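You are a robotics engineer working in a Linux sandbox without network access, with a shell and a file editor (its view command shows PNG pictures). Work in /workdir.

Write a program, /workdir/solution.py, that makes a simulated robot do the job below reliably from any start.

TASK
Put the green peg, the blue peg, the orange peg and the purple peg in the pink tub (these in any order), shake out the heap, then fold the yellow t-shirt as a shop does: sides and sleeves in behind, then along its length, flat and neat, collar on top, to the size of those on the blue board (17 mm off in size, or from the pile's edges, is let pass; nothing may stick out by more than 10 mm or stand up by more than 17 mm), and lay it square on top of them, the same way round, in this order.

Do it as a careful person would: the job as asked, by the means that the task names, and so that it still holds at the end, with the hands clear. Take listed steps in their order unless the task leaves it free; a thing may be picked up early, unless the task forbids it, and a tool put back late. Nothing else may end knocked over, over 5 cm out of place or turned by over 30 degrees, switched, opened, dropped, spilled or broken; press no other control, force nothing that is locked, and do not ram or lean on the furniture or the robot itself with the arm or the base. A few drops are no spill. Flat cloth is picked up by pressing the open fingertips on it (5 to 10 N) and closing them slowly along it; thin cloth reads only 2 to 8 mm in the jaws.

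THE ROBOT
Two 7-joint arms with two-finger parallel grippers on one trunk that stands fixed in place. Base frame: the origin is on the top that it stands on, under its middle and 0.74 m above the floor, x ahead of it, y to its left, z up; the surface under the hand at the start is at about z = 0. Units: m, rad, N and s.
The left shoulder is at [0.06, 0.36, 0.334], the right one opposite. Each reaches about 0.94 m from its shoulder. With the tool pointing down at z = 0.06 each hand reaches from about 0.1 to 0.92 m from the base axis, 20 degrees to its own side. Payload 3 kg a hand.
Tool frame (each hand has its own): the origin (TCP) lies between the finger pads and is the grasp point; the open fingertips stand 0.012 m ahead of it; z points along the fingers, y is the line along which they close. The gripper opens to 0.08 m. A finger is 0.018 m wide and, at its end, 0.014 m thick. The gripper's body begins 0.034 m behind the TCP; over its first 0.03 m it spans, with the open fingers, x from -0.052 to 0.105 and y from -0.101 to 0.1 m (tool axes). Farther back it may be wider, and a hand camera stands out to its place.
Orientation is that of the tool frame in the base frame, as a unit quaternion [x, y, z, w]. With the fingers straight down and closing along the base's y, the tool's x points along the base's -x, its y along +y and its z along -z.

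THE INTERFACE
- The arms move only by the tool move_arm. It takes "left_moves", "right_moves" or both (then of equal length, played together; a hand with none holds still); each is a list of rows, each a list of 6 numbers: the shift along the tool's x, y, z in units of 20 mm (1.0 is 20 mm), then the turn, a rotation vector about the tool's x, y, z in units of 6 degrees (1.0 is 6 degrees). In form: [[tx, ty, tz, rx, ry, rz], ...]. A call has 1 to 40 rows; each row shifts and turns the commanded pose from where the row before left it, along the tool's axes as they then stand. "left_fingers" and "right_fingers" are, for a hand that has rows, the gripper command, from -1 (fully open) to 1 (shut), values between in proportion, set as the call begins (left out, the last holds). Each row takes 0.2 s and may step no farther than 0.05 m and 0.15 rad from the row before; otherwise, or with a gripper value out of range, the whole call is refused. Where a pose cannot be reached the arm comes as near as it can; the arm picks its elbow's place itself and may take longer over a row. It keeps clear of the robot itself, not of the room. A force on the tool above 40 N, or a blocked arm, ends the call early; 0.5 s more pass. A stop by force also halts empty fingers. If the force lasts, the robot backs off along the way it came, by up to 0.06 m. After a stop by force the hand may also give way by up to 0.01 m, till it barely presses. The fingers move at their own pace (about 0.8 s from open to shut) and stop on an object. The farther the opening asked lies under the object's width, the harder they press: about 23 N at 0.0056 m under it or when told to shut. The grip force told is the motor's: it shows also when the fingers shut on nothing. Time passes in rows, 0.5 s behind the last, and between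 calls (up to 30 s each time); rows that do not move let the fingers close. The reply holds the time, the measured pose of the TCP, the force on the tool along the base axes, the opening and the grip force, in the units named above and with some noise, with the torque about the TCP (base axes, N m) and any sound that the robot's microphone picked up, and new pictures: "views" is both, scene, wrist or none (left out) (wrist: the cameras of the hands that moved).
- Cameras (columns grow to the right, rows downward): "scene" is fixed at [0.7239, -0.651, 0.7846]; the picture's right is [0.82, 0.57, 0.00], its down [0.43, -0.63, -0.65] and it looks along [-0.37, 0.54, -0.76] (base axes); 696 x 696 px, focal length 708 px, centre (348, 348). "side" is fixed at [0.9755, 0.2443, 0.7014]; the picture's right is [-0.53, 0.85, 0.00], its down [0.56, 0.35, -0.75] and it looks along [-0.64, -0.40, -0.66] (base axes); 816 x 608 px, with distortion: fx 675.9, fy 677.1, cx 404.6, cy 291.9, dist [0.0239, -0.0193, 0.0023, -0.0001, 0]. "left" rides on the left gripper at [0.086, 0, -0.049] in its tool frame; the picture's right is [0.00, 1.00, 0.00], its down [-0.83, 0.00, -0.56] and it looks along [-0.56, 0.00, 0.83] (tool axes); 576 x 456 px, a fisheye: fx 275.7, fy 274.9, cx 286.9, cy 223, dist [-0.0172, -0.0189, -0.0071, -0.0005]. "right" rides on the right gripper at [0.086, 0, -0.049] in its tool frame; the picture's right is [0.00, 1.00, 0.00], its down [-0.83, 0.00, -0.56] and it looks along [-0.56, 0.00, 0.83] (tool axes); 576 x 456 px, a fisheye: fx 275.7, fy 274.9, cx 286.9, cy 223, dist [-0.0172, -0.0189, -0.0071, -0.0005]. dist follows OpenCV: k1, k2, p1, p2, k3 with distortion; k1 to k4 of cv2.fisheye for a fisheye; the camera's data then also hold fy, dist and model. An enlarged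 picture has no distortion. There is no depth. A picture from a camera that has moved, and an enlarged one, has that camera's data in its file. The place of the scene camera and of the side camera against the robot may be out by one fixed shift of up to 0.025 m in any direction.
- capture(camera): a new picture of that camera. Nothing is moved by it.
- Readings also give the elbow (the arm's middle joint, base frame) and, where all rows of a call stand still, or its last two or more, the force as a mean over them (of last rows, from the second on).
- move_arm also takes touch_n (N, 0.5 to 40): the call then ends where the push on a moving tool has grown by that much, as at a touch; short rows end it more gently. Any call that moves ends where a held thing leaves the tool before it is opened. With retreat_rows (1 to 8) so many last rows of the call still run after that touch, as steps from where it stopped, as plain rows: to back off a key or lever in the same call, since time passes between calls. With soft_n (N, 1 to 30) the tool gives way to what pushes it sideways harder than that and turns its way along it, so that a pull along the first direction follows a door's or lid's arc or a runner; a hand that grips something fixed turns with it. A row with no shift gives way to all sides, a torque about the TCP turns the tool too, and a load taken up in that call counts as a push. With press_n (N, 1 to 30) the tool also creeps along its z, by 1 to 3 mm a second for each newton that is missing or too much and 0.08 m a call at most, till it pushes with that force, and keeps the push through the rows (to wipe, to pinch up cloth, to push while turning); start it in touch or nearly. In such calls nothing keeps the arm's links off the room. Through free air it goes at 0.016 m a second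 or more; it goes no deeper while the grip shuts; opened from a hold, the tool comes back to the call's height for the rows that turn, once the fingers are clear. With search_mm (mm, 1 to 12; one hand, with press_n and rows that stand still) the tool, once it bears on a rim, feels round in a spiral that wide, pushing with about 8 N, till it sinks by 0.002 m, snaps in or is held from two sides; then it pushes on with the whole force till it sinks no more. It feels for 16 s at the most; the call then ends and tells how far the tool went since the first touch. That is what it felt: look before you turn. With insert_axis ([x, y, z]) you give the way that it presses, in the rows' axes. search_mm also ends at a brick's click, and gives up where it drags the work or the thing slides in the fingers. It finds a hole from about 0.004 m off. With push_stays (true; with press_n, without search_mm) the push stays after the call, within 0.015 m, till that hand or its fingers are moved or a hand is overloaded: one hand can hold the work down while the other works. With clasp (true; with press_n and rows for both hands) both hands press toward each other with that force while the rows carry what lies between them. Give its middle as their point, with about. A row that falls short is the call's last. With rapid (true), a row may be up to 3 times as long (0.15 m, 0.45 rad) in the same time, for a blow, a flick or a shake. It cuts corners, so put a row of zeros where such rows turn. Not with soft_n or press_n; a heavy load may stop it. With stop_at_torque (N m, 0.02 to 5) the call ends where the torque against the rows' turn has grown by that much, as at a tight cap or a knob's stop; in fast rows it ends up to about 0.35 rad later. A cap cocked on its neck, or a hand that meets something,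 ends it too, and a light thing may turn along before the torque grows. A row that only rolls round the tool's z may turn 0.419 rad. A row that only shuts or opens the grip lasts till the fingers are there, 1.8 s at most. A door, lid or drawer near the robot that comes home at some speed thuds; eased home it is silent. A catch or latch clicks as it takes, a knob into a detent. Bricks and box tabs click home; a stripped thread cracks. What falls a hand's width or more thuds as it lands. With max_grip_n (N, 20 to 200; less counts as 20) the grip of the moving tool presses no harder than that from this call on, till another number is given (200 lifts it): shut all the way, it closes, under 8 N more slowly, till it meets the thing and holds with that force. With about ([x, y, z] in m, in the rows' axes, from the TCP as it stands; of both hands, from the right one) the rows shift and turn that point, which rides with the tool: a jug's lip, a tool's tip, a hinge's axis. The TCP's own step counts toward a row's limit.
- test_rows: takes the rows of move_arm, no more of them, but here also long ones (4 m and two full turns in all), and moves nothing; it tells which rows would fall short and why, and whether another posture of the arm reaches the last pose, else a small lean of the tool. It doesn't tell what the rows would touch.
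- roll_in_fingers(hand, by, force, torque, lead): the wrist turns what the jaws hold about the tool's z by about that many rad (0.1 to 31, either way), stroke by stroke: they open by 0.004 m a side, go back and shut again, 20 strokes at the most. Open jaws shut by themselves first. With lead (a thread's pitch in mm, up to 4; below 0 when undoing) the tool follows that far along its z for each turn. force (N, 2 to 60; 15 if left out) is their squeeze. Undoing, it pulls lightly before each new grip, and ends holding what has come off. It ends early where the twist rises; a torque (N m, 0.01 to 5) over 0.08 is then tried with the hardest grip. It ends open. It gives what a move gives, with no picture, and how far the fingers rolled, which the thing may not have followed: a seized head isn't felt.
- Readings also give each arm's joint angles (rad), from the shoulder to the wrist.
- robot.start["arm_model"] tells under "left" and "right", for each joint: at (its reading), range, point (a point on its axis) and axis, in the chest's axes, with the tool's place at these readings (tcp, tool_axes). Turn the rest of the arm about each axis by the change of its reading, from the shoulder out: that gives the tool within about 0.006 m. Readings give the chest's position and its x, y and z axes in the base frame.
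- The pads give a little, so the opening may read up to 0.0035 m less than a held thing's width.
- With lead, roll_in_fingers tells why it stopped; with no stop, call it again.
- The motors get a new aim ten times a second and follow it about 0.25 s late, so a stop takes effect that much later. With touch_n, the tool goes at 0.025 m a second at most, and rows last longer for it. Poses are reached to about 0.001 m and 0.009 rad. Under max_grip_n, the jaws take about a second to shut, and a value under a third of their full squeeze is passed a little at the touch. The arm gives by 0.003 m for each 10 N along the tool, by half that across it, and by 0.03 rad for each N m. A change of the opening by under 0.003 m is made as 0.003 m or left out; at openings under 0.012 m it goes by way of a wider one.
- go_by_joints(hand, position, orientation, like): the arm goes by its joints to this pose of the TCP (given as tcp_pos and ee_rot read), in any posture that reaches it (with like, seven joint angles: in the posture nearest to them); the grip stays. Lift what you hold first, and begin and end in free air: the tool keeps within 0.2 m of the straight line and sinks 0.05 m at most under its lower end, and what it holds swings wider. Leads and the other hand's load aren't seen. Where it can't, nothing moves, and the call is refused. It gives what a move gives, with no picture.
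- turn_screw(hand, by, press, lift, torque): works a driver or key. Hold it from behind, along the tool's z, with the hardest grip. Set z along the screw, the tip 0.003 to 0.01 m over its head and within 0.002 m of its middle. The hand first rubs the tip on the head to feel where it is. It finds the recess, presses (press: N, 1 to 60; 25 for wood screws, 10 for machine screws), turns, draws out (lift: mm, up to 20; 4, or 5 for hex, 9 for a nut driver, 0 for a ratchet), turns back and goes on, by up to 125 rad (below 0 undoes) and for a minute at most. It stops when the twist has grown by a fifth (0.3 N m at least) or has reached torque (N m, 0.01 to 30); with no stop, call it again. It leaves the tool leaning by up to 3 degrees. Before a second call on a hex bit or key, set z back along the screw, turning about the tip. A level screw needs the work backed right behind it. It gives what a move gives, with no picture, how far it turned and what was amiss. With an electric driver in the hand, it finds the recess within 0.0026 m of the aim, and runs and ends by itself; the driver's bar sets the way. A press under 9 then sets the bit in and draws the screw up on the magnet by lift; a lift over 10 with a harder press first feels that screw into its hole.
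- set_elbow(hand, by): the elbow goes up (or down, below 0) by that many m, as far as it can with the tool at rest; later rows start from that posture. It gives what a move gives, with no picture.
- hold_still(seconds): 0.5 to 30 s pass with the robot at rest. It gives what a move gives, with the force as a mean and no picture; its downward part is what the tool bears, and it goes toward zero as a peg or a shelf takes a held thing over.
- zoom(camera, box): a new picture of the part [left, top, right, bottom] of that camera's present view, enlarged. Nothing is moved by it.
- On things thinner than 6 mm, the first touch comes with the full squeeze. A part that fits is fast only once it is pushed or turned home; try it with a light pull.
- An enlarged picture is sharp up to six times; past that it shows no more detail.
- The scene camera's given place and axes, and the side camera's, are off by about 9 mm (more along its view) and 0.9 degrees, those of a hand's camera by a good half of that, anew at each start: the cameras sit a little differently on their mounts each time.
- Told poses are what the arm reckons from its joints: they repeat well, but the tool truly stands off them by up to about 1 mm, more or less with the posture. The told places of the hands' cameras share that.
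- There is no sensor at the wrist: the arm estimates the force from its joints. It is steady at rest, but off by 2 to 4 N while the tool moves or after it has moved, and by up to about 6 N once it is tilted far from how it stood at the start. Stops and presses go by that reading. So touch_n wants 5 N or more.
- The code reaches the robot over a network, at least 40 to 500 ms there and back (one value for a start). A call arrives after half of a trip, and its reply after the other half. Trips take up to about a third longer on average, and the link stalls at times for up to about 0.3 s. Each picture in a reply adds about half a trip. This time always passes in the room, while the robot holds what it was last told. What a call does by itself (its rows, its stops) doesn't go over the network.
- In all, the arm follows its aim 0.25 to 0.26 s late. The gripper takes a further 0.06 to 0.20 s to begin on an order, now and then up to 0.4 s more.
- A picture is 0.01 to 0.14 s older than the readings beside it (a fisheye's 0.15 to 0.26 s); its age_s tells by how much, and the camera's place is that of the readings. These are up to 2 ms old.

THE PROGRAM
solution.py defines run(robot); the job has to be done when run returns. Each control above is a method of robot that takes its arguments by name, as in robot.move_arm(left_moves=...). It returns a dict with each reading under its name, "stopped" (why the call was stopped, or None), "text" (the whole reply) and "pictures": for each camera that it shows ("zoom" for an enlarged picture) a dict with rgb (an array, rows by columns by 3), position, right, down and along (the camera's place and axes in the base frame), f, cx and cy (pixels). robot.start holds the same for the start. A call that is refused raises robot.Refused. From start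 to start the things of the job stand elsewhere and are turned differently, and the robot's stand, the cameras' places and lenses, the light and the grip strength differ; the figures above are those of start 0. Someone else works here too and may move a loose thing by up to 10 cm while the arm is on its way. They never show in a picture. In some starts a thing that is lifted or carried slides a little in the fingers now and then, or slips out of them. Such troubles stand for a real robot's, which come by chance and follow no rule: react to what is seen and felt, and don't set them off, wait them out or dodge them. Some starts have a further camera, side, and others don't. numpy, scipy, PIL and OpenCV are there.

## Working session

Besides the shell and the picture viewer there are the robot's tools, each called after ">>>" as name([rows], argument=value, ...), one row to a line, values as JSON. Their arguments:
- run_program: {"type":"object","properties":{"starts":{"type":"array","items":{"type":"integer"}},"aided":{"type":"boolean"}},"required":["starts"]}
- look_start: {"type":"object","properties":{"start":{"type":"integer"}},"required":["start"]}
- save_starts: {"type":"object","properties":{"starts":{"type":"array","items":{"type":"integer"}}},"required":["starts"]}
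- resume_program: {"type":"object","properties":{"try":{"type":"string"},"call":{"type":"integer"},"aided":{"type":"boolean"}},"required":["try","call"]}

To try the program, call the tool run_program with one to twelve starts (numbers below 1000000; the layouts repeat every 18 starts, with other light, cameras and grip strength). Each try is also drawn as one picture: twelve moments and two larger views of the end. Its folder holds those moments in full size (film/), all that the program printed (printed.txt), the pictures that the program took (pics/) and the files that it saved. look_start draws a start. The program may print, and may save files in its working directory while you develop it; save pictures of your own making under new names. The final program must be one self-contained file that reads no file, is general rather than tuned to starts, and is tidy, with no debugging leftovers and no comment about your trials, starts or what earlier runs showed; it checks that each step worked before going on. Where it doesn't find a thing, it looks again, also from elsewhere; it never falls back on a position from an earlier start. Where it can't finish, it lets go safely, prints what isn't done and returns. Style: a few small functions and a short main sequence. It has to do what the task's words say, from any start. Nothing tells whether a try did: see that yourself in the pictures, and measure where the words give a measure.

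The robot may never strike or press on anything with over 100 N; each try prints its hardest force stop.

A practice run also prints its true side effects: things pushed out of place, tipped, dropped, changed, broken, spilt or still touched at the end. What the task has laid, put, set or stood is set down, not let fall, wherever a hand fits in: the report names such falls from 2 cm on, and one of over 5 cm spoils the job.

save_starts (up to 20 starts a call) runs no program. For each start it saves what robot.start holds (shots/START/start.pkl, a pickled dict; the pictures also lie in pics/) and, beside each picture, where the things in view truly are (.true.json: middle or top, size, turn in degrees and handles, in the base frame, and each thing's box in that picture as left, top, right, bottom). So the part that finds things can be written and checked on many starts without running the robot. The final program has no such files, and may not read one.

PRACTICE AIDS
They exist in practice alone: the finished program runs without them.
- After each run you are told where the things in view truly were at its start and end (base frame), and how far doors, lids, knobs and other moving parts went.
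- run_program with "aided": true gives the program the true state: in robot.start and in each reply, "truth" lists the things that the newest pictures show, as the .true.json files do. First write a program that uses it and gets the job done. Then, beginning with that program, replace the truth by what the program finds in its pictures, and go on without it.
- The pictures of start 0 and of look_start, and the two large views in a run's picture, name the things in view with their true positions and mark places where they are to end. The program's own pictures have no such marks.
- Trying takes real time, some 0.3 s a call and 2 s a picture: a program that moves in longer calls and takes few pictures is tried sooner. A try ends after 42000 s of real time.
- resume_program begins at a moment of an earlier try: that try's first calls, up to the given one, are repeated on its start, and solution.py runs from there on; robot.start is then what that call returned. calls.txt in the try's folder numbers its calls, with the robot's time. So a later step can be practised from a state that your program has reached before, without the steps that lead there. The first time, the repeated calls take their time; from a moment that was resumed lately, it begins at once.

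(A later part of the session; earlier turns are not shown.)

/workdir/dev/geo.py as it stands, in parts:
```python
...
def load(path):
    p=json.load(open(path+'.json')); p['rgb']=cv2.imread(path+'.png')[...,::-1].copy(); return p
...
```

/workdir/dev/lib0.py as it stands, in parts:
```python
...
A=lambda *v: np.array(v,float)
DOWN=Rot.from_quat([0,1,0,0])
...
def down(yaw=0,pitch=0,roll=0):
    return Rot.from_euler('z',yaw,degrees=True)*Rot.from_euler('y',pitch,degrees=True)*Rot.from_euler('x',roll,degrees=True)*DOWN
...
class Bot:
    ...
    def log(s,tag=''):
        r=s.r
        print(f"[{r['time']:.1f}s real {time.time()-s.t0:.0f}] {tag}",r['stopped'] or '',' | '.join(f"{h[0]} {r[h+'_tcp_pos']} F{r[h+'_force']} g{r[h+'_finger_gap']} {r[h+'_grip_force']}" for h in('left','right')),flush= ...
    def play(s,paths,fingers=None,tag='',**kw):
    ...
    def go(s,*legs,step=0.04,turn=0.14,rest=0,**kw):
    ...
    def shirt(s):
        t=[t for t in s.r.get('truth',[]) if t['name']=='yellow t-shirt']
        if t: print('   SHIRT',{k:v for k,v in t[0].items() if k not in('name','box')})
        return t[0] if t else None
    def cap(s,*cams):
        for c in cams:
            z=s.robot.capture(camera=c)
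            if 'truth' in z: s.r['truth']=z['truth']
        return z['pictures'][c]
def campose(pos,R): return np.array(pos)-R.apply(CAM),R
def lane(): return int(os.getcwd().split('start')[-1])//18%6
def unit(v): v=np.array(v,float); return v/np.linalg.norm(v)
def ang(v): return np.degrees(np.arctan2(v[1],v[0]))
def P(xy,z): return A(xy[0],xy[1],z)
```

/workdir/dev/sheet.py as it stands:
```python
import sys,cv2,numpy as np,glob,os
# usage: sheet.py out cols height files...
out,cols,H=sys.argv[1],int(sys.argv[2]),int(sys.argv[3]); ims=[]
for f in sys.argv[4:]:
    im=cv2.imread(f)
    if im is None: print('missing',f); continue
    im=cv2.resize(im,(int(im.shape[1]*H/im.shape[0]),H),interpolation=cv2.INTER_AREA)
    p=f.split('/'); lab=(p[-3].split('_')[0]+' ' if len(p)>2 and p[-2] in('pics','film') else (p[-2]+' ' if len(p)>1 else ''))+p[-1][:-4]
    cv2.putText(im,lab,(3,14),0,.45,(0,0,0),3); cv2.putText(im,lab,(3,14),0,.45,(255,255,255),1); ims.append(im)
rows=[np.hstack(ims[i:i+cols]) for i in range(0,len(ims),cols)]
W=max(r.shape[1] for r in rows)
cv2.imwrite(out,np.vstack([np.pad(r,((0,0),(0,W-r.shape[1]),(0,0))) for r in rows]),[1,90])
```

View /workdir/dev/v/a.jpg

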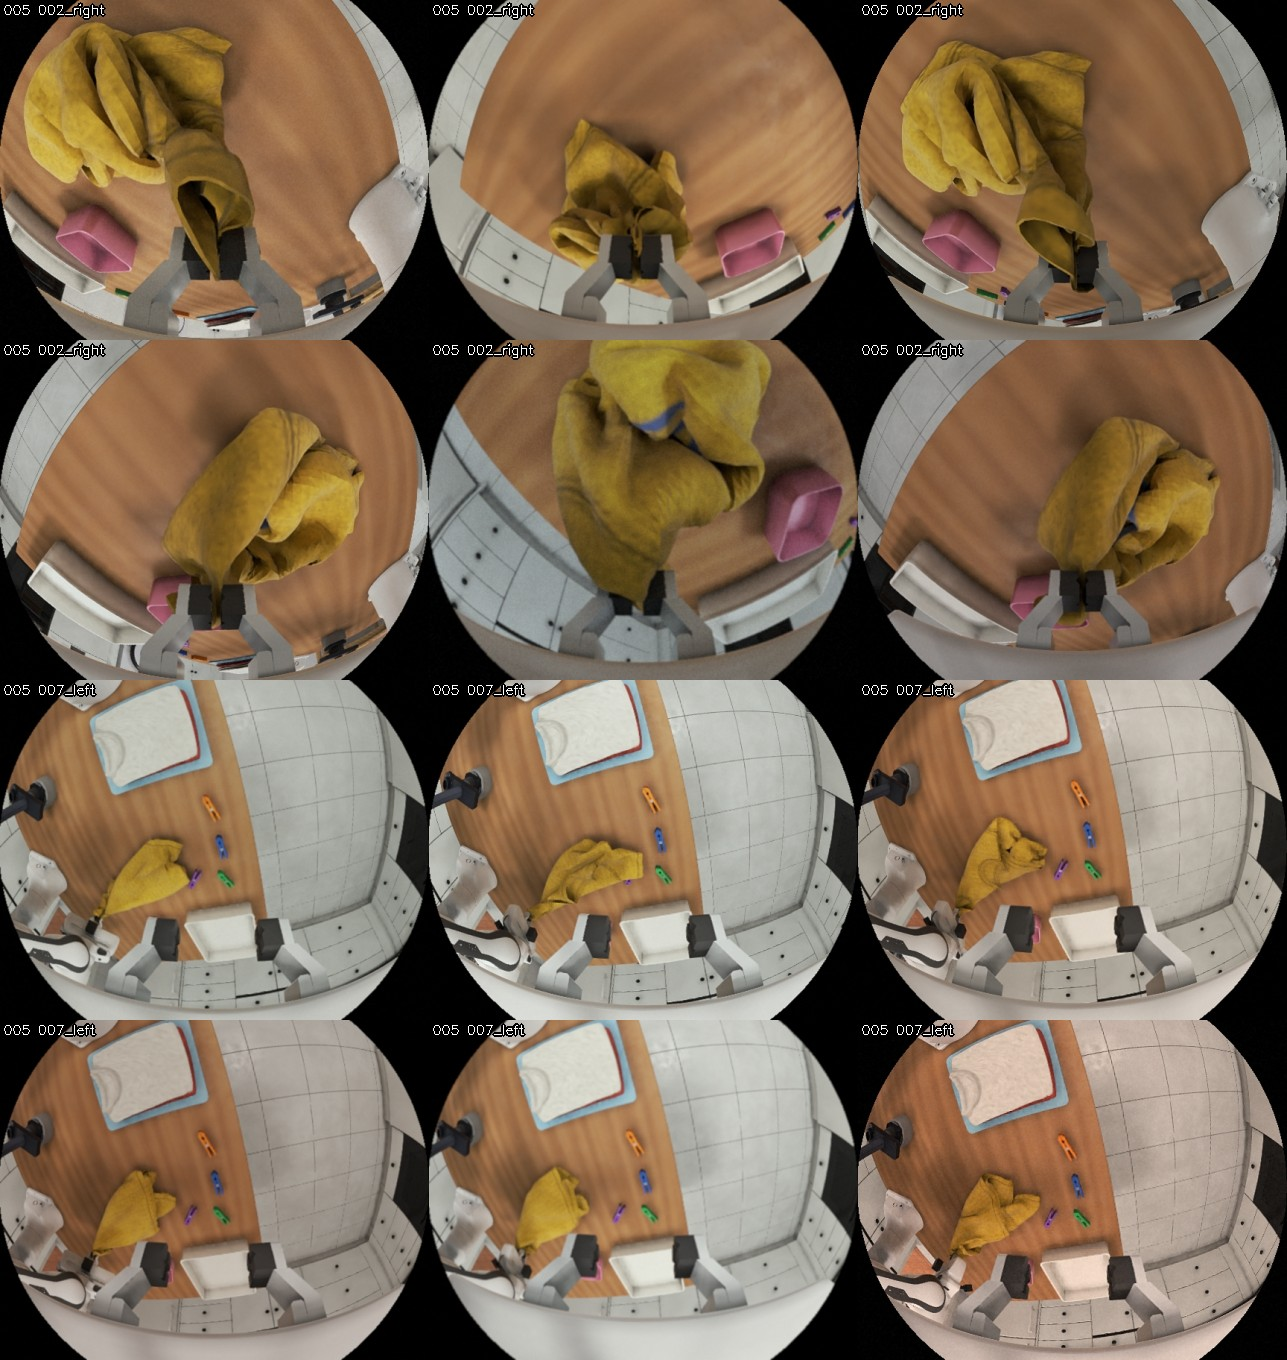

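```bash
cd /workdir
cat >> dev/lib0.py <<'EOF'
SH={'left':A(0.06,0.36,0.334),'right':A(0.06,-0.36,0.334)}
def wrap(a): return (a+180)%360-180
def reach(h,p,R):
    z=R.apply([0,0,1]); f=p-0.207*z-SH[h]; r=unit([f[0],f[1],0]); r=unit(r-z*(r@z))
    d=np.linalg.norm(f-0.088*r); x=R.apply([-1,0,0]); rel=wrap(ang(x)-ang(f)-(-47 if h=='left' else 45))
    return d,rel
def yaw_for(h,xy,close_dir,prefer=None):
    y=ang(close_dir)-90; mid=ang(np.array(xy[:2])-SH[h][:2])+(-47 if h=='left' else 45)
    if prefer is not None:
        c=[v for v in (y,y+180) if abs(wrap(v-mid))<150]
        return min(c,key=lambda v:abs(wrap(v-prefer)))
    return min((y,y+180),key=lambda v:abs(wrap(v-mid)))
def dirv(a): return A(np.cos(np.radians(a)),np.sin(np.radians(a)))
def UV(u,v): return A(u-v,u+v)/np.sqrt(2)
def _go(s,*legs,step=0.049,turn=0.148,rest=0,**kw):
    cur=dict(s.cmd); paths={h:[] for l in legs for h in l}
    for l in legs:
        l={h:(np.array(v[0],float),v[1] if v[1] is not None else cur[h][1]) for h,v in l.items()}
        for n in range(1,200):
            seg={h:_line(h,cur[h],l.get(h,cur[h]),n) for h in paths}
            if all(np.linalg.norm(b[0]-a[0])<=step and (a[1].inv()*b[1]).magnitude()<=turn for h in paths for a,b in zip([cur[h]]+seg[h],seg[h])): break
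        for h in paths: paths[h]+=seg[h]; cur[h]=seg[h][-1]
    for h in paths: paths[h]+=[paths[h][-1]]*rest
    return s.play(paths,**kw)
def _line(h,a,b,n):
    def eul(p,R):
        e=(R*DOWN.inv()).as_euler('ZYX',degrees=True); mid=ang(p-SH[h])+(-47 if h=='left' else 45); e[0]=mid+wrap(e[0]-mid); return e
    e0,e1=eul(*a),eul(*b)
    return [(a[0]+(b[0]-a[0])*k/n,down(*(e0+(e1-e0)*k/n))) for k in range(1,n+1)]
Bot.go=_go
def pegs_by_truth(b):
    T={t['name']:t for t in b.robot.start['truth']}; tub=T['pink tub']; h='right'
    for i,n in enumerate(('green','blue','orange','purple')):
        t=T[n+' peg']; c=A(*t['centre'][:2]); R=down(yaw_for(h,c,dirv(t['yaw']+90)))
        b.go({h:(P(b.cmd[h][0],0.12),None)},{h:(P(c,0.12),R)},{h:(P(c,0.05),R)},{h:(P(c,0.017),R)},fingers={h:0.04},tag='peg')
        d=dirv(tub['yaw']+45+90*(i//2)); q=A(*tub['centre'][:2])+d*0.018*(1,-1)[i%2]; S=down(yaw_for(h,q,d))
        b.play({h:[b.cmd[h]]},fingers={h:0},tag='shut')
        b.go({h:(P(c,0.11),R)},{h:(P(q,0.11),S)},{h:(P(q,0.06),S)},{h:(P(q,0.029 if i<2 else 0.041),S)},tag='carry')
        b.play({h:[b.cmd[h]]},fingers={h:b.r[h+'_finger_gap']+0.008},tag='open',views='wrist' if i in(1,3) else 'none')
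    b.go({h:(P(q,0.12),S)})
def pinch(b,pts,gap,z=0.0135,over=0.1,views='none',**kw):
    """pts: hand -> (xy,R)"""
    leg=lambda zz:{h:(P(q,zz),R) for h,(q,R) in pts.items()}
    b.go(leg(over),leg(0.035),leg(z+0.005),leg(z),fingers={h:gap for h in pts},tag='down')
    b.play({h:[b.cmd[h]] for h in pts},fingers={h:0 for h in pts},tag='shut',views=views,**kw)
def letgo(b,hands,gap=0.06,up=0.1):
    b.play({h:[b.cmd[h]]+[(b.cmd[h][0]+[0,0,z],b.cmd[h][1]) for z in np.arange(0.025,up+0.001,0.025)] for h in hands},fingers={h:gap for h in hands},tag='letgo')
EOF
cat > dev/fake.py <<'EOF'
"""dry run: python3 dev/fake.py startnumber  (checks row limits, reach, hand distance; no physics)"""
import sys,os,pickle,runpy,numpy as np
from scipy.spatial.transform import Rotation as Rot
n=int(sys.argv[1]); os.makedirs(f'/tmp/fk_start{n}',exist_ok=True); os.chdir(f'/tmp/fk_start{n}')
import json,glob
M=runpy.run_path('/workdir/solution.py'); 
SH={'left':np.array([0.06,0.36,0.334]),'right':np.array([0.06,-0.36,0.334])}
def reach(h,p,R):
    z=R.apply([0,0,1]); f=p-0.207*z-SH[h]; r=np.array([f[0],f[1],0]); r-=z*(r@z); r/=np.linalg.norm(r)
    x=R.apply([-1,0,0]); rel=(np.degrees(np.arctan2(x[1],x[0])-np.arctan2(f[1],f[0]))-(-47 if h=='left' else 45)+180)%360-180
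    return np.linalg.norm(f-0.088*r),rel
class Robot:
    class Refused(Exception): pass
    def __init__(s):
        s.start=pickle.load(open(f'/workdir/shots/{n%18}/start.pkl','rb')); d={}
        for f in glob.glob(f'/workdir/shots/{n%18}/pics/*.true.json'):
            for t in json.load(open(f))['things']: d[t['name']]=t
        s.start['truth']=list(d.values()); s.r=dict(s.start); s.n=0
    def move_arm(s,**k):
        s.n+=1; r=s.r=dict(s.r); m=3 if k.get('rapid') else 1; tr={}
        L=[len(k[h+'_moves']) for h in SH if h+'_moves' in k]; assert len(set(L))==1 and 1<=L[0]<=40,L
        for h in SH:
            p,R=np.array(r[h+'_tcp_pos']),Rot.from_quat(r[h+'_ee_rot']); tr[h]=[]; bad=None
            for i,row in enumerate(k.get(h+'_moves',[[0]*6]*L[0])):
                t,w=np.array(row[:3])*0.02,np.radians(np.array(row[3:])*6)
                assert np.linalg.norm(t)<=0.05*m and np.linalg.norm(w)<=0.15*m,('step',s.n,h,i,t,w)
                p=p+R.apply(t); R=R*Rot.from_rotvec(w); d,rel=reach(h,p,R); tr[h].append(p)
                if not 0.185<d<0.705 or abs(rel)>158 or np.hypot(*p[:2])<0.16: bad=bad or (i,p.round(3),round(d,3),round(rel))
            if bad: print('!!REACH',s.n,h,bad)
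            r[h+'_tcp_pos']=p.round(4).tolist(); r[h+'_ee_rot']=R.as_quat().tolist()
            if h+'_fingers' in k: assert -1<=k[h+'_fingers']<=1; r[h+'_finger_gap']=max(0.004,0.04*(1-k[h+'_fingers']))
        dm=np.linalg.norm(np.array(tr['left'])-tr['right'],axis=1).min()
        if dm<0.24: print('!!CLOSE',s.n,round(dm,3))
        r['time']+=0.2*L[0]+0.8
        if 'FAKE' in M: M['FAKE'](s)
        return r
    def capture(s,camera): return s.r
    def zoom(s,camera,box): return {'pictures':{'zoom':s.r['pictures'][camera]}}
    def hold_still(s,seconds): return s.r
M['run'](Robot())
EOF
cat > dev/e5.py <<'EOF'
def shake(b,d):
    base=dict(b.cmd); d=P(d,0)
    seq=[d*0.06+[0,0,0.05],-d*0.05,d*0.06+[0,0,0.05],-d*0.05,d*0.04+[0,0,0.05],d*0,d*0,d*0]
    b.play({h:[(base[h][0]+o,base[h][1]) for o in seq] for h in base},rapid=True,tag='shake')
def look(b,c,zoom=True):
    b.go({'left':campose(P(c+[0.0,0.05],0.56),down(-30,26)),'right':((0.42,-0.45,0.3),down(30))},rest=1,views='both',tag='look'); 
    t=b.shirt()
    if zoom: b.robot.zoom(camera='left',box=[130,70,440,330])
    return t
def run(robot):
    b=Bot(robot); k=lane(); print('lane',k)
    b.go({'left':((0.42,0.3,0.35),down(-60))})
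    pegs_by_truth(b)
    gap=(0.08,0.05,0.06)[k%3]; kw={'max_grip_n':25} if k%2 else {}
    g=A(0.358,-0.507); pinch(b,{'right':(g,down(0))},gap,over=0.16,**kw)
    E=A(0.37,-0.25)
    b.go({'right':(P(g,0.06),None)},{'right':(P((g+E)/2+[-0.01,0],0.12),down(-45))},{'right':(P(E+[0,-0.03],0.06),down(-70))},{'right':(P(E,0.025),None)},tag='pull')
    letgo(b,['right'],up=0.1)
    b.go({'right':campose((0.42,-0.42,0.42),down(30,20))},rest=1,views='wrist'); t=b.shirt()
    c=np.array(t['own_corners'][3][:2]); f=c+A(0.0,0.012)
    pinch(b,{'right':(f,down(yaw_for('right',f,dirv(75)))),'left':(E,down(-70))},gap,over=0.16,views='wrist',**kw)
    u=dirv(45); v=dirv(135); sg=1 if k<3 else -1; v0,v1=(-0.49,-0.17) if sg>0 else (-0.16,-0.50)
    def both(vv,z,w,R=(None,None),uu=0.30): return {'left':(P(UV(uu+w/2,vv),z),R[0]),'right':(P(UV(uu-w/2,vv),z),R[1])}
    b.go({'left':(P(E,0.2),None),'right':(P(f,0.2),None)},{'left':(P(E+[0.03,0.1],0.45),None),'right':(P(f+[-0.08,0.08],0.45),None)},both(-0.36,0.47,0.36,(down(-135),down(45))),views='both',tag='lift'); b.shirt()
    b.go(both(-0.36,0.47,0.52),touch_n=5,step=0.01,views='both',tag='stretch'); b.shirt()
    w=min(0.46,np.linalg.norm(b.cmd['left'][0]-b.cmd['right'][0])-0.015); print('span',np.linalg.norm(b.cmd['left'][0]-b.cmd['right'][0]))
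    b.go(both(-0.36,0.45,w)); shake(b,v); b.shirt(); b.cap('side')
    b.go(both(v0,0.37,w),both(v0+(v1-v0)*0.2,0.29,w),both(v1,0.035,w),step=0.04,tag='lay'); b.shirt()
    letgo(b,['left','right'],0.08,0.125)
    look(b,UV(0.29,-0.33)); b.cap('side')
    b.r=robot.hold_still(seconds=3); b.log('still')
EOF
cat dev/lib0.py dev/e5.py > solution.py; python3 dev/fake.py 0 | grep -v SHIRT | cut -c1-70 | grep -e '!!' -e still -e Err; python3 dev/fake.py 54 | grep  -e '!!' -e still | cut -c1-70
```

```text
!!REACH 32 right (3, array([ 0.247, -0.187,  0.203]), np.float64(0.183
[85.6s real 0] still  l [0.4867, -0.0062, 0.4783] F[0.0, 0.0, 0.0] g0.
[86.0s real 0] still  l [0.4867, -0.0062, 0.4783] F[0.0, 0.0, 0.0] g0.
```

```bash
cd /workdir; sed -i 's/uu=0.30)/uu=0.32)/' dev/e5.py; cat dev/lib0.py dev/e5.py > solution.py; for n in 0 54; do python3 dev/fake.py $n | grep  -e '!!' -e still | cut -c1-70; done; echo "print('\\n'*3+'.'*900)" | sed 's/^/    /' >> solution.py; tail -3 solution.py
```

```text
[85.8s real 0] still  l [0.4867, -0.0062, 0.4783] F[0.0, 0.0, 0.0] g0.
[86.2s real 0] still  l [0.4867, -0.0062, 0.4783] F[0.0, 0.0, 0.0] g0.
    look(b,UV(0.29,-0.33)); b.cap('side')
    b.r=robot.hold_still(seconds=3); b.log('still')
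    print('\n'*3+'.'*900)
```

>>> run_program(starts=[0,18,36,54,72,90], aided=true)

```text
start 0: the program ran to its end; ended at 107 s after 36 calls; force stops 0; side effects: none; picture: runs/006_start0/film.png
truly, at the start (base frame, m): green peg middle [0.622, 0.008, 0.009], turned 157.0 degrees; tub top [0.553, -0.319, 0.004], turned 114.0 degrees; blue peg middle [0.556, 0.096, 0.009], turned 135.0 degrees; orange peg middle [0.479, 0.177, 0.009], turned 149.0 degrees; purple peg middle [0.545, -0.037, 0.009], turned -84.0 degrees; yellow t-shirt middle [0.464, -0.528, 0.032], its own corners (two of the hem, then the upper outer ends) [[0.522, -0.473, 0.001], [0.471, -0.526, 0.001], [0.362, -0.484, 0.001], [0.555, -0.551, 0.001]], the middle of its top edge [0.385, -0.565, 0.005], 21% lying open; pink tub middle [0.553, -0.319, 0.028], turned 114.0 degrees; washing basin middle [0.765, -0.215, 0.03], turned 133.0 degrees
truly, at the end (base frame, m): green peg middle [0.536, -0.31, 0.013], turned 68.0 degrees; tub top [0.553, -0.319, 0.004], turned 114.0 degrees; blue peg middle [0.569, -0.325, 0.013], turned 69.0 degrees; orange peg middle [0.544, -0.337, 0.03], turned -21.0 degrees; purple peg middle [0.559, -0.302, 0.03], turned 159.0 degrees; yellow t-shirt middle [0.336, 0.033, 0.008], its own corners (two of the hem, then the upper outer ends) [[0.358, -0.211, 0.008], [0.564, 0.03, 0.002], [0.446, 0.246, 0.005], [0.137, -0.055, 0.009]], the middle of its top edge [0.355, 0.019, 0.003], 64% lying open; pink tub middle [0.553, -0.319, 0.028], turned 114.0 degrees
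.444], [0.379, -0.187, 0.189]], 'top_z': 0.474, 'own_corners': [[0.369, -0.184, 0.189], [0.567, 0.04, 0.194], [0.605, 0.098, 0.454], [0.346, -0.164, 0.453]], 'lies_open': 0.16, 'neck': [0.446, -0.054, 0.334]}
[95.5s real 1106] lay err{'left': [0.4, -0.7, 0.0], 'right': [0.4, 0.4, -0.1]}  l [0.4786, 0.2371, 0.035] F[0.2, -1.0, -0.3] g0.0031 23.2 | r [0.2152, -0.0252, 0.0349] F[1.9, 1.3, 0.1] g0.0066 10.7
   SHIRT {'centre': [0.352, 0.035, 0.014], 'corners': [[0.568, 0.035, 0.012], [0.481, 0.24, 0.042], [0.182, -0.03, 0.028], [0.367, -0.21, 0.01]], 'top_z': 0.059, 'own_corners': [[0.367, -0.21, 0.01], [0.563, 0.036, 0.002], [0.472, 0.23, 0.038], [0.213, -0.03, 0.037]], 'lies_open': 0.58, 'neck': [0.362, 0.022, 0.002]}
[98.1s real 1148] letgo err{'left': [-0.1, 0.0, 0.2], 'right': [0.7, 0.0, -0.3]}  l [0.4785, 0.2371, 0.1602] F[0.3, -1.5, -0.5] g0.0797 0.1 | r [0.2159, -0.0252, 0.1596] F[0.8, 1.4, 1.6] g0.0801 0.0
[101.9s real 1161] look err{'left': [0.9, 0.9, 0.4], 'right': [0.0, -0.3, -0.2]}  l [0.4876, -0.0053, 0.4787] F[0.2, -0.3, 0.7] g0.0797 0.0 | r [0.42, -0.4503, 0.2998] F[-0.6, -0.3, 0.3] g0.0801 0.1
   SHIRT {'centre': [0.336, 0.033, 0.008], 'corners': [[0.565, 0.029, 0.013], [0.445, 0.259, 0.004], [0.118, -0.073, 0.014], [0.358, -0.211, 0.008]], 'top_z': 0.036, 'own_corners': [[0.358, -0.211, 0.008], [0.564, 0.03, 0.002], [0.446, 0.246, 0.005], [0.137, -0.055, 0.009]], 'lies_open': 0.64, 'neck': [0.355, 0.019, 0.003]}
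[107.3s real 1176] still  l [0.4876, -0.0055, 0.4785] F[-0.1, -0.2, 0.4] g0.0797 0.0 | r [0.4201, -0.4499, 0.2997] F[-0.7, -0.6, 0.3] g0.0801 0.0



....................................................................................................................................................................................................................................................................................................................................................................................................................................................................................................................................................................................................................................................................................................................................................................................................................................................................................................................................

start 18: the program ran to its end; ended at 101 s after 36 calls; force stops 0; side effects: none; picture: runs/006_start18/film.png
truly, at the start (base frame, m): green peg middle [0.622, 0.008, 0.009], turned 157.0 degrees; tub top [0.553, -0.319, 0.004], turned 114.0 degrees; blue peg middle [0.556, 0.096, 0.009], turned 135.0 degrees; orange peg middle [0.479, 0.177, 0.009], turned 149.0 degrees; purple peg middle [0.545, -0.037, 0.009], turned -84.0 degrees; yellow t-shirt middle [0.464, -0.528, 0.032], its own corners (two of the hem, then the upper outer ends) [[0.522, -0.473, 0.001], [0.471, -0.526, 0.001], [0.362, -0.484, 0.001], [0.555, -0.551, 0.001]], the middle of its top edge [0.385, -0.565, 0.005], 21% lying open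; pink tub middle [0.553, -0.319, 0.028], turned 114.0 degrees; folded white t-shirt middle [0.262, 0.258, 0.039], turned 135.0 degrees; folded red t-shirt middle [0.264, 0.258, 0.018], turned 132.0 degrees; laundry board middle [0.266, 0.258, 0.004], turned 133.0 degrees
truly, at the end (base frame, m): green peg middle [0.533, -0.312, 0.013], turned 69.0 degrees; tub top [0.553, -0.319, 0.004], turned 114.0 degrees; blue peg middle [0.572, -0.323, 0.013], turned 69.0 degrees; orange peg middle [0.545, -0.336, 0.03], turned -22.0 degrees; purple peg middle [0.559, -0.302, 0.03], turned 159.0 degrees; yellow t-shirt middle [0.34, 0.035, 0.009], its own corners (two of the hem, then the upper outer ends) [[0.39, -0.199, 0.003], [0.576, 0.053, 0.006], [0.446, 0.242, 0.002], [0.195, -0.057, 0.032]], the middle of its top edge [0.333, 0.035, 0.002], 64% lying open; pink tub middle [0.553, -0.319, 0.028], turned 114.0 degrees
, 0.435], [0.341, -0.187, 0.419]], 'top_z': 0.473, 'own_corners': [[0.396, -0.184, 0.177], [0.569, 0.055, 0.189], [0.611, 0.103, 0.446], [0.347, -0.162, 0.434]], 'lies_open': 0.15, 'neck': [0.441, -0.046, 0.336]}
[89.8s real 971] lay err{'left': [2.7, 1.0, -0.1], 'right': [0.7, -1.1, -0.1]}  l [0.4835, 0.2413, 0.0349] F[-0.6, -1.2, 0.2] g0.0029 29.8 | r [0.2129, -0.0293, 0.0349] F[1.4, 1.1, 0.8] g0.0056 22.8
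   SHIRT {'centre': [0.357, 0.038, 0.015], 'corners': [[0.578, 0.051, 0.006], [0.491, 0.248, 0.024], [0.184, -0.041, 0.016], [0.391, -0.197, 0.003]], 'top_z': 0.06, 'own_corners': [[0.391, -0.197, 0.003], [0.578, 0.051, 0.006], [0.479, 0.238, 0.032], [0.214, -0.03, 0.019]], 'lies_open': 0.57, 'neck': [0.348, 0.04, 0.002]}
[93.0s real 1019] letgo err{'left': [-0.9, 0.1, 0.5], 'right': [-0.6, 1.2, -0.1]}  l [0.4826, 0.2414, 0.1604] F[0.3, 1.6, -2.7] g0.08 0.0 | r [0.2123, -0.0281, 0.1598] F[0.0, 0.5, 0.4] g0.0796 0.0
[96.5s real 1032] look err{'left': [-0.6, -0.7, -0.9], 'right': [1.7, 0.5, -1.1]}  l [0.4861, -0.0069, 0.4774] F[2.3, -0.8, -0.9] g0.08 0.2 | r [0.4217, -0.4495, 0.2989] F[0.8, 0.5, 0.5] g0.0796 0.1
   SHIRT {'centre': [0.34, 0.035, 0.009], 'corners': [[0.576, 0.053, 0.006], [0.398, 0.253, 0.01], [0.164, -0.03, 0.018], [0.39, -0.199, 0.003]], 'top_z': 0.051, 'own_corners': [[0.39, -0.199, 0.003], [0.576, 0.053, 0.006], [0.446, 0.242, 0.002], [0.195, -0.057, 0.032]], 'lies_open': 0.64, 'neck': [0.333, 0.035, 0.002]}
[101.2s real 1046] still  l [0.4863, -0.0066, 0.4775] F[2.3, -0.8, -0.8] g0.08 0.2 | r [0.4216, -0.4491, 0.2989] F[1.0, 0.5, 0.5] g0.0796 0.0



....................................................................................................................................................................................................................................................................................................................................................................................................................................................................................................................................................................................................................................................................................................................................................................................................................................................................................................................................

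start 36: the program ran to its end; ended at 107 s after 36 calls; force stops 0; side effects: none; picture: runs/006_start36/film.png
truly, at the start (base frame, m): green peg middle [0.622, 0.008, 0.009], turned 157.0 degrees; tub top [0.553, -0.319, 0.004], turned 114.0 degrees; blue peg middle [0.556, 0.096, 0.009], turned 135.0 degrees; orange peg middle [0.479, 0.177, 0.009], turned 149.0 degrees; purple peg middle [0.545, -0.037, 0.009], turned -84.0 degrees; yellow t-shirt middle [0.464, -0.528, 0.032], its own corners (two of the hem, then the upper outer ends) [[0.522, -0.473, 0.001], [0.471, -0.526, 0.001], [0.362, -0.484, 0.001], [0.555, -0.551, 0.001]], the middle of its top edge [0.385, -0.565, 0.005], 21% lying open; pink tub middle [0.553, -0.319, 0.028], turned 114.0 degrees; folded white t-shirt middle [0.262, 0.258, 0.039], turned 135.0 degrees
truly, at the end (base frame, m): green peg middle [0.529, -0.312, 0.013], turned 68.0 degrees; tub top [0.553, -0.319, 0.004], turned 114.0 degrees; blue peg middle [0.572, -0.324, 0.013], turned 69.0 degrees; orange peg middle [0.544, -0.336, 0.03], turned -21.0 degrees; purple peg middle [0.562, -0.304, 0.03], turned 159.0 degrees; yellow t-shirt middle [0.352, 0.038, 0.009], its own corners (two of the hem, then the upper outer ends) [[0.384, -0.197, 0.002], [0.577, 0.049, 0.002], [0.467, 0.248, 0.001], [0.174, -0.054, 0.036]], the middle of its top edge [0.368, 0.023, 0.002], 62% lying open; pink tub middle [0.553, -0.319, 0.028], turned 114.0 degrees
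0.445], [0.343, -0.185, 0.427]], 'top_z': 0.468, 'own_corners': [[0.37, -0.175, 0.176], [0.573, 0.046, 0.182], [0.612, 0.103, 0.44], [0.352, -0.16, 0.444]], 'lies_open': 0.14, 'neck': [0.438, -0.038, 0.327]}
[94.6s real 1205] lay err{'left': [-0.1, -1.2, 0.4], 'right': [0.2, 0.5, -0.4]}  l [0.4804, 0.2389, 0.0354] F[1.7, 1.2, -0.6] g0.0029 32.4 | r [0.2127, -0.0275, 0.0346] F[-0.4, -0.3, -0.1] g0.0062 15.7
   SHIRT {'centre': [0.36, 0.037, 0.013], 'corners': [[0.578, 0.048, 0.002], [0.486, 0.246, 0.028], [0.186, -0.033, 0.019], [0.386, -0.197, 0.002]], 'top_z': 0.059, 'own_corners': [[0.386, -0.197, 0.002], [0.578, 0.048, 0.002], [0.478, 0.237, 0.026], [0.217, -0.025, 0.029]], 'lies_open': 0.57, 'neck': [0.372, 0.023, 0.002]}
[98.6s real 1254] letgo err{'left': [0.1, -0.1, 0.0], 'right': [0.3, -0.9, 0.7]}  l [0.4805, 0.2388, 0.1604] F[-0.7, 1.2, 0.3] g0.08 0.0 | r [0.213, -0.0284, 0.1603] F[-1.6, -0.8, -0.3] g0.08 0.1
[102.3s real 1267] look err{'left': [-0.6, 0.3, 0.2], 'right': [1.1, 1.1, -1.5]}  l [0.4861, -0.0059, 0.4785] F[1.6, -0.2, -2.9] g0.08 0.1 | r [0.4211, -0.4489, 0.2985] F[-1.1, -0.6, 0.8] g0.08 0.1
   SHIRT {'centre': [0.352, 0.038, 0.009], 'corners': [[0.577, 0.049, 0.002], [0.446, 0.263, 0.012], [0.161, -0.04, 0.02], [0.384, -0.197, 0.002]], 'top_z': 0.057, 'own_corners': [[0.384, -0.197, 0.002], [0.577, 0.049, 0.002], [0.467, 0.248, 0.001], [0.174, -0.054, 0.036]], 'lies_open': 0.62, 'neck': [0.368, 0.023, 0.002]}
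[107.3s real 1283] still  l [0.4862, -0.0053, 0.4781] F[1.3, -1.2, -2.3] g0.08 0.1 | r [0.4212, -0.449, 0.2986] F[-1.1, -0.7, 0.7] g0.08 0.0



....................................................................................................................................................................................................................................................................................................................................................................................................................................................................................................................................................................................................................................................................................................................................................................................................................................................................................................................................

start 54: the program ran to its end; ended at 110 s after 36 calls; force stops 0; side effects: none; picture: runs/006_start54/film.png
truly, at the start (base frame, m): green peg middle [0.622, 0.008, 0.009], turned 157.0 degrees; tub top [0.553, -0.319, 0.004], turned 114.0 degrees; blue peg middle [0.556, 0.096, 0.009], turned 135.0 degrees; orange peg middle [0.479, 0.177, 0.009], turned 149.0 degrees; purple peg middle [0.545, -0.037, 0.009], turned -84.0 degrees; yellow t-shirt middle [0.464, -0.528, 0.032], its own corners (two of the hem, then the upper outer ends) [[0.522, -0.473, 0.001], [0.471, -0.526, 0.001], [0.362, -0.484, 0.001], [0.555, -0.551, 0.001]], the middle of its top edge [0.385, -0.565, 0.005], 21% lying open; pink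 tub middle [0.553, -0.319, 0.028], turned 114.0 degrees
truly, at the end (base frame, m): green peg middle [0.548, -0.322, 0.013], turned 74.0 degrees; tub top [0.567, -0.327, 0.004], turned 118.0 degrees; blue peg middle [0.584, -0.33, 0.013], turned 73.0 degrees; orange peg middle [0.56, -0.345, 0.03], turned -17.0 degrees; purple peg middle [0.573, -0.31, 0.03], turned 162.0 degrees; yellow t-shirt middle [0.502, -0.113, 0.01], its own corners (two of the hem, then the upper outer ends) [[0.308, -0.104, 0.001], [0.52, 0.083, 0.002], [0.706, 0.005, 0.01], [0.386, -0.285, 0.012]], the middle of its top edge [0.476, -0.08, 0.006], 56% lying open; pink tub middle [0.567, -0.327, 0.028], turned 118.0 degrees
 [0.334, -0.188, 0.418]], 'top_z': 0.469, 'own_corners': [[0.372, -0.176, 0.187], [0.577, 0.031, 0.201], [0.609, 0.101, 0.442], [0.346, -0.164, 0.447]], 'lies_open': 0.14, 'neck': [0.44, -0.05, 0.334]}
[97.7s real 1115] lay err{'left': [-0.8, 1.0, 0.6], 'right': [-0.7, -0.3, 0.4]}  l [0.7133, 0.008, 0.0356] F[-2.9, -1.5, 0.9] g0.0032 26.3 | r [0.4449, -0.2619, 0.0354] F[2.1, 3.1, 0.3] g0.007 9.2
   SHIRT {'centre': [0.503, -0.112, 0.015], 'corners': [[0.502, 0.094, 0.009], [0.295, -0.094, 0.009], [0.423, -0.284, 0.032], [0.715, 0.01, 0.039]], 'top_z': 0.056, 'own_corners': [[0.307, -0.103, 0.002], [0.518, 0.079, 0.002], [0.707, 0.003, 0.028], [0.445, -0.263, 0.033]], 'lies_open': 0.49, 'neck': [0.475, -0.087, 0.006]}
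[101.2s real 1171] letgo err{'left': [0.8, 1.8, -0.5], 'right': [-0.9, 2.0, -0.7]}  l [0.7141, 0.0098, 0.1601] F[-1.3, -0.6, -0.4] g0.0797 0.0 | r [0.444, -0.2599, 0.1597] F[1.2, 1.3, 0.2] g0.0797 0.0
[104.8s real 1183] look err{'left': [1.7, 0.5, 1.0], 'right': [0.8, 0.5, 0.8]}  l [0.4884, -0.0057, 0.4793] F[-0.3, -0.4, 0.9] g0.0797 0.1 | r [0.4208, -0.4495, 0.3008] F[0.5, 0.2, 1.0] g0.0797 0.0
   SHIRT {'centre': [0.502, -0.113, 0.01], 'corners': [[0.504, 0.098, 0.011], [0.297, -0.102, 0.005], [0.374, -0.304, 0.005], [0.726, -0.048, 0.005]], 'top_z': 0.048, 'own_corners': [[0.308, -0.104, 0.001], [0.52, 0.083, 0.002], [0.706, 0.005, 0.01], [0.386, -0.285, 0.012]], 'lies_open': 0.56, 'neck': [0.476, -0.08, 0.006]}
[109.8s real 1197] still  l [0.4883, -0.0057, 0.4793] F[-0.4, -0.5, 0.8] g0.0797 0.0 | r [0.4208, -0.4493, 0.3007] F[0.5, 0.3, 0.9] g0.0797 0.1



....................................................................................................................................................................................................................................................................................................................................................................................................................................................................................................................................................................................................................................................................................................................................................................................................................................................................................................................................

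start 72: the program ran to its end; ended at 98 s after 36 calls; force stops 0; side effects: none; picture: runs/006_start72/film.png
truly, at the start (base frame, m): green peg middle [0.622, 0.008, 0.009], turned 157.0 degrees; tub top [0.553, -0.319, 0.004], turned 114.0 degrees; blue peg middle [0.556, 0.096, 0.009], turned 135.0 degrees; orange peg middle [0.479, 0.177, 0.009], turned 149.0 degrees; purple peg middle [0.545, -0.037, 0.009], turned -84.0 degrees; yellow t-shirt middle [0.464, -0.528, 0.032], its own corners (two of the hem, then the upper outer ends) [[0.522, -0.473, 0.001], [0.471, -0.526, 0.001], [0.362, -0.484, 0.001], [0.555, -0.551, 0.001]], the middle of its top edge [0.385, -0.565, 0.005], 21% lying open; pink tub middle [0.553, -0.319, 0.028], turned 114.0 degrees
truly, at the end (base frame, m): green peg middle [0.533, -0.317, 0.013], turned 70.0 degrees; tub top [0.553, -0.319, 0.004], turned 114.0 degrees; blue peg middle [0.569, -0.326, 0.013], turned 69.0 degrees; orange peg middle [0.543, -0.336, 0.03], turned -21.0 degrees; purple peg middle [0.559, -0.302, 0.03], turned 159.0 degrees; yellow t-shirt middle [0.436, -0.08, 0.016], its own corners (two of the hem, then the upper outer ends) [[0.284, -0.109, 0.01], [0.516, 0.103, 0.011], [0.602, 0.055, 0.001], [0.319, -0.227, 0.009]], the middle of its top edge [0.439, -0.083, 0.006], 40% lying open; pink tub middle [0.553, -0.319, 0.028], turned 114.0 degrees
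lies_open': 0.15, 'neck': [0.443, -0.046, 0.329]}
[86.7s real 899] lay err{'left': [-57.3, 57.9, 75.8], 'right': [-77.1, 76.4, 101.0]}  l [0.6537, 0.0618, 0.1108] F[-2.4, 0.2, 1.7] g0.0027 36.2 | r [0.3715, -0.1821, 0.136] F[-1.0, -1.0, -1.0] g0.006 22.8
     ["right hand out of reach, approached as far as the arm can: row 16 (row 16: the arm would meet the robot's body; short by 0.036 m and 0.0 rad)"]
   SHIRT {'centre': [0.463, -0.066, 0.063], 'corners': [[0.517, 0.113, 0.007], [0.297, -0.108, 0.009], [0.36, -0.208, 0.088], [0.661, 0.068, 0.098]], 'top_z': 0.143, 'own_corners': [[0.297, -0.108, 0.009], [0.517, 0.113, 0.007], [0.652, 0.061, 0.109], [0.371, -0.184, 0.127]], 'lies_open': 0.32, 'neck': [0.46, -0.071, 0.009]}
[89.2s real 942] letgo err{'left': [0.0, 0.8, 0.8], 'right': [0.2, 0.2, 0.3]}  l [0.6537, 0.0626, 0.2366] F[-1.3, -0.2, -0.7] g0.0796 0.0 | r [0.3717, -0.1819, 0.2613] F[-1.0, -1.7, -1.1] g0.08 0.1
[92.7s real 955] look err{'left': [0.3, -0.0, -0.9], 'right': [1.1, -0.1, -0.9]}  l [0.487, -0.0062, 0.4774] F[2.2, -1.6, -1.4] g0.0796 0.1 | r [0.4211, -0.4501, 0.2991] F[-0.9, -1.8, -1.4] g0.08 0.0
   SHIRT {'centre': [0.436, -0.08, 0.016], 'corners': [[0.516, 0.103, 0.011], [0.284, -0.109, 0.01], [0.318, -0.25, 0.007], [0.618, 0.05, 0.006]], 'top_z': 0.062, 'own_corners': [[0.284, -0.109, 0.01], [0.516, 0.103, 0.011], [0.602, 0.055, 0.001], [0.319, -0.227, 0.009]], 'lies_open': 0.4, 'neck': [0.439, -0.083, 0.006]}
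[97.5s real 971] still  l [0.487, -0.0063, 0.4773] F[2.1, -1.3, -1.4] g0.0796 0.0 | r [0.4211, -0.4499, 0.2991] F[-0.9, -1.7, -1.4] g0.08 0.1



....................................................................................................................................................................................................................................................................................................................................................................................................................................................................................................................................................................................................................................................................................................................................................................................................................................................................................................................................

start 90: the program ran to its end; ended at 96 s after 36 calls; force stops 0; side effects: none; picture: runs/006_start90/film.png
truly, at the start (base frame, m): green peg middle [0.622, 0.008, 0.009], turned 157.0 degrees; tub top [0.553, -0.319, 0.004], turned 114.0 degrees; blue peg middle [0.556, 0.096, 0.009], turned 135.0 degrees; orange peg middle [0.479, 0.177, 0.009], turned 149.0 degrees; purple peg middle [0.545, -0.037, 0.009], turned -84.0 degrees; yellow t-shirt middle [0.464, -0.528, 0.032], its own corners (two of the hem, then the upper outer ends) [[0.522, -0.473, 0.001], [0.471, -0.526, 0.001], [0.362, -0.484, 0.001], [0.555, -0.551, 0.001]], the middle of its top edge [0.385, -0.565, 0.005], 21% lying open; pink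 tub middle [0.553, -0.319, 0.028], turned 114.0 degrees; folded white t-shirt middle [0.262, 0.258, 0.039], turned 135.0 degrees
truly, at the end (base frame, m): green peg middle [0.548, -0.32, 0.013], turned 72.0 degrees; tub top [0.566, -0.328, 0.004], turned 118.0 degrees; blue peg middle [0.583, -0.336, 0.013], turned 72.0 degrees; orange peg middle [0.559, -0.344, 0.03], turned -18.0 degrees; purple peg middle [0.575, -0.311, 0.03], turned 162.0 degrees; yellow t-shirt middle [0.501, -0.114, 0.009], its own corners (two of the hem, then the upper outer ends) [[0.297, -0.091, 0.004], [0.532, 0.107, 0.009], [0.707, -0.009, 0.004], [0.387, -0.294, 0.014]], the middle of its top edge [0.467, -0.074, 0.006], 59% lying open; pink tub middle [0.566, -0.328, 0.028], turned 118.0 degrees
444], [0.339, -0.186, 0.421]], 'top_z': 0.471, 'own_corners': [[0.369, -0.168, 0.173], [0.583, 0.052, 0.193], [0.611, 0.103, 0.445], [0.347, -0.163, 0.446]], 'lies_open': 0.17, 'neck': [0.434, -0.031, 0.334]}
[84.9s real 950] lay err{'left': [0.5, -1.0, 0.1], 'right': [-0.5, 0.7, -0.5]}  l [0.7154, 0.0068, 0.0351] F[-1.4, 1.1, 1.2] g0.0036 32.5 | r [0.4443, -0.2617, 0.0345] F[1.6, -0.4, 2.8] g0.0058 29.0
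   SHIRT {'centre': [0.51, -0.104, 0.014], 'corners': [[0.527, 0.113, 0.008], [0.295, -0.086, 0.011], [0.425, -0.282, 0.028], [0.722, 0.011, 0.043]], 'top_z': 0.056, 'own_corners': [[0.304, -0.091, 0.005], [0.527, 0.113, 0.008], [0.712, 0.003, 0.03], [0.446, -0.262, 0.03]], 'lies_open': 0.52, 'neck': [0.478, -0.076, 0.012]}
[87.5s real 1006] letgo err{'left': [0.0, 0.9, 0.9], 'right': [-0.6, -1.3, 0.4]}  l [0.7154, 0.0077, 0.161] F[1.0, 0.4, 1.8] g0.08 0.0 | r [0.4437, -0.263, 0.1599] F[0.5, -1.5, -0.2] g0.0798 0.0
[91.0s real 1020] look err{'left': [1.1, 1.5, 0.2], 'right': [0.7, 0.3, -0.2]}  l [0.4878, -0.0047, 0.4785] F[2.1, 0.8, 0.5] g0.08 0.1 | r [0.4207, -0.4497, 0.2998] F[1.4, -0.1, -1.2] g0.0798 0.0
   SHIRT {'centre': [0.501, -0.114, 0.009], 'corners': [[0.532, 0.107, 0.009], [0.289, -0.084, 0.01], [0.385, -0.314, 0.008], [0.722, -0.046, 0.003]], 'top_z': 0.047, 'own_corners': [[0.297, -0.091, 0.004], [0.532, 0.107, 0.009], [0.707, -0.009, 0.004], [0.387, -0.294, 0.014]], 'lies_open': 0.59, 'neck': [0.467, -0.074, 0.006]}
[95.5s real 1035] still  l [0.4879, -0.0049, 0.4781] F[2.2, 1.1, 0.9] g0.08 0.0 | r [0.4208, -0.4495, 0.2997] F[1.2, -0.1, -1.2] g0.0798 0.1



....................................................................................................................................................................................................................................................................................................................................................................................................................................................................................................................................................................................................................................................................................................................................................................................................................................................................................................................................
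```

```bash
cd /workdir; grep '^\[' runs/006_start18/printed.txt | sed -n '2,5p;19,40p' | sed -e 's/err{[^}]*}//' | cut -c1-175; grep -h span runs/006*/printed.txt;  grep -h -A1 stretch runs/006_start{0,36}/printed.txt | sed -e 's/err{[^}]*}//' | cut -c1-420; f=""; for s in 0 18 36 54 72 90; do f="$f $(ls runs/006_start$s/pics/*_zoom.png)"; done; python3 dev/sheet.py dev/v/a.jpg 3 500 $f; ls runs/006_start18/pics/*.png | xargs -n1 basename | tr '\n' ' '
```

```text
[9.4s real 30] peg   l [0.4201, 0.2998, 0.3504] F[0.7, -1.1, -1.1] g0.08 0.0 | r [0.6224, 0.0083, 0.0179] F[0.8, 0.9, 1.5] g0.04 0.0
[11.4s real 39] shut   l [0.4201, 0.2998, 0.3504] F[0.7, -1.1, -1.1] g0.08 0.0 | r [0.6213, 0.008, 0.0175] F[0.9, 0.5, 0.7] g0.0166 30.0
[15.3s real 54] carry   l [0.4201, 0.2998, 0.3505] F[0.7, -1.1, -1.4] g0.08 0.1 | r [0.5379, -0.3128, 0.0268] F[0.0, 0.7, -0.2] g0.0166 30.2
[16.4s real 59] open   l [0.4201, 0.2998, 0.3504] F[0.7, -1.1, -1.4] g0.08 0.1 | r [0.5368, -0.3133, 0.0271] F[-0.2, 1.0, -0.4] g0.0246 0.1
[54.8s real 192] down   l [0.4202, 0.2994, 0.3502] F[0.7, -0.6, -2.2] g0.08 0.0 | r [0.3585, -0.5071, 0.0149] F[-1.9, 1.3, 3.9] g0.0496 0.0
[57.1s real 244] shut   l [0.4202, 0.2995, 0.3502] F[0.7, -0.6, -2.2] g0.08 0.1 | r [0.3586, -0.5075, 0.0149] F[0.2, 0.6, 5.0] g0.0044 27.8
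[60.1s real 318] pull   l [0.4203, 0.2998, 0.3502] F[-0.7, -0.4, -2.4] g0.08 0.0 | r [0.3678, -0.2487, 0.0243] F[-0.2, -1.3, 1.0] g0.0043 28.1
[62.5s real 345] letgo   l [0.4204, 0.2994, 0.3501] F[-0.7, -0.5, -2.3] g0.08 0.0 | r [0.3681, -0.249, 0.1242] F[0.8, 0.8, -0.2] g0.0595 0.1
[65.8s real 355]    l [0.4203, 0.2996, 0.3502] F[-0.7, -0.5, -2.3] g0.08 0.1 | r [0.4749, -0.389, 0.3447] F[-1.1, 0.0, -0.1] g0.0595 0.2
[70.5s real 385] down   l [0.3698, -0.2489, 0.0122] F[1.2, -0.1, 1.3] g0.05 0.1 | r [0.537, -0.5514, 0.016] F[-2.4, 1.4, 7.5] g0.0486 0.3
[73.0s real 451] shut   l [0.3699, -0.2488, 0.0122] F[1.5, 0.2, 2.0] g0.0029 29.7 | r [0.5372, -0.551, 0.0163] F[0.0, 1.8, 7.7] g0.0058 22.8
[78.6s real 623] lift   l [0.6072, 0.0995, 0.4681] F[0.0, -0.9, -1.2] g0.0029 29.8 | r [0.3541, -0.1565, 0.4675] F[1.7, 0.7, 0.1] g0.0056 22.8
[80.8s real 697] stretch  stopped in row 3 (left hand): the force on the tool changed by as much as was asked; the commanded pose now lies on the row's line, as far along as t
[82.0s real 735]    l [0.6156, 0.1063, 0.4504] F[1.6, -1.0, -0.7] g0.0029 30.2 | r [0.3462, -0.1623, 0.4502] F[1.3, 0.9, 1.2] g0.0056 22.5
[84.6s real 816] shake   l [0.6152, 0.106, 0.4499] F[0.2, -1.1, 0.1] g0.0029 29.9 | r [0.3456, -0.1614, 0.45] F[0.8, 0.6, 0.6] g0.0056 22.9
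[89.8s real 971] lay   l [0.4835, 0.2413, 0.0349] F[-0.6, -1.2, 0.2] g0.0029 29.8 | r [0.2129, -0.0293, 0.0349] F[1.4, 1.1, 0.8] g0.0056 22.8
[93.0s real 1019] letgo   l [0.4826, 0.2414, 0.1604] F[0.3, 1.6, -2.7] g0.08 0.0 | r [0.2123, -0.0281, 0.1598] F[0.0, 0.5, 0.4] g0.0796 0.0
[96.5s real 1032] look   l [0.4861, -0.0069, 0.4774] F[2.3, -0.8, -0.9] g0.08 0.2 | r [0.4217, -0.4495, 0.2989] F[0.8, 0.5, 0.5] g0.0796 0.1
[101.2s real 1046] still  l [0.4863, -0.0066, 0.4775] F[2.3, -0.8, -0.8] g0.08 0.2 | r [0.4216, -0.4491, 0.2989] F[1.0, 0.5, 0.5] g0.0796 0.0
span 0.38749565158850496
span 0.3947826997222649
span 0.39409509004807464
span 0.3947884243490429
span 0.38615107147332894
span 0.39705209985592566
[86.4s real 858] stretch  stopped in row 3 (right hand): the force on the tool changed by as much as was asked; the commanded pose now lies on the row's line, as far along as the tool got l [0.6176, 0.1085, 0.4683] F[-1.0, -1.3, -0.5] g0.0031 23.6 | r [0.3442, -0.1661, 0.4687] F[2.5, 2.0, 3.0] g0.0066 11.8
     ["stopped in row 3 (right hand): the force on the tool changed by as much as was asked; the commanded pose now lies on the row's line, as far along as the tool got"]
--
[84.7s real 959] stretch  stopped in row 3 (left hand): the force on the tool changed by as much as was asked; the commanded pose now lies on the row's line, as far along as the tool got l [0.6215, 0.1104, 0.4697] F[0.9, 1.3, -0.2] g0.0029 33.1 | r [0.3408, -0.1662, 0.4664] F[0.1, 1.5, -1.0] g0.0062 15.6
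     ["stopped in row 3 (left hand): the force on the tool changed by as much as was asked; the commanded pose now lies on the row's line, as far along as the tool got"]
000_left.png 000_right.png 000_scene.png 000_side.png 012_right.png 024_right.png 032_right.png 035_left.png 035_right.png 037_left.png 037_right.png 037_scene.png 038_left.png 038_right.png 038_scene.png 041_side.png 045_left.png 045_right.png 045_scene.png 046_zoom.png 047_side.png 
```

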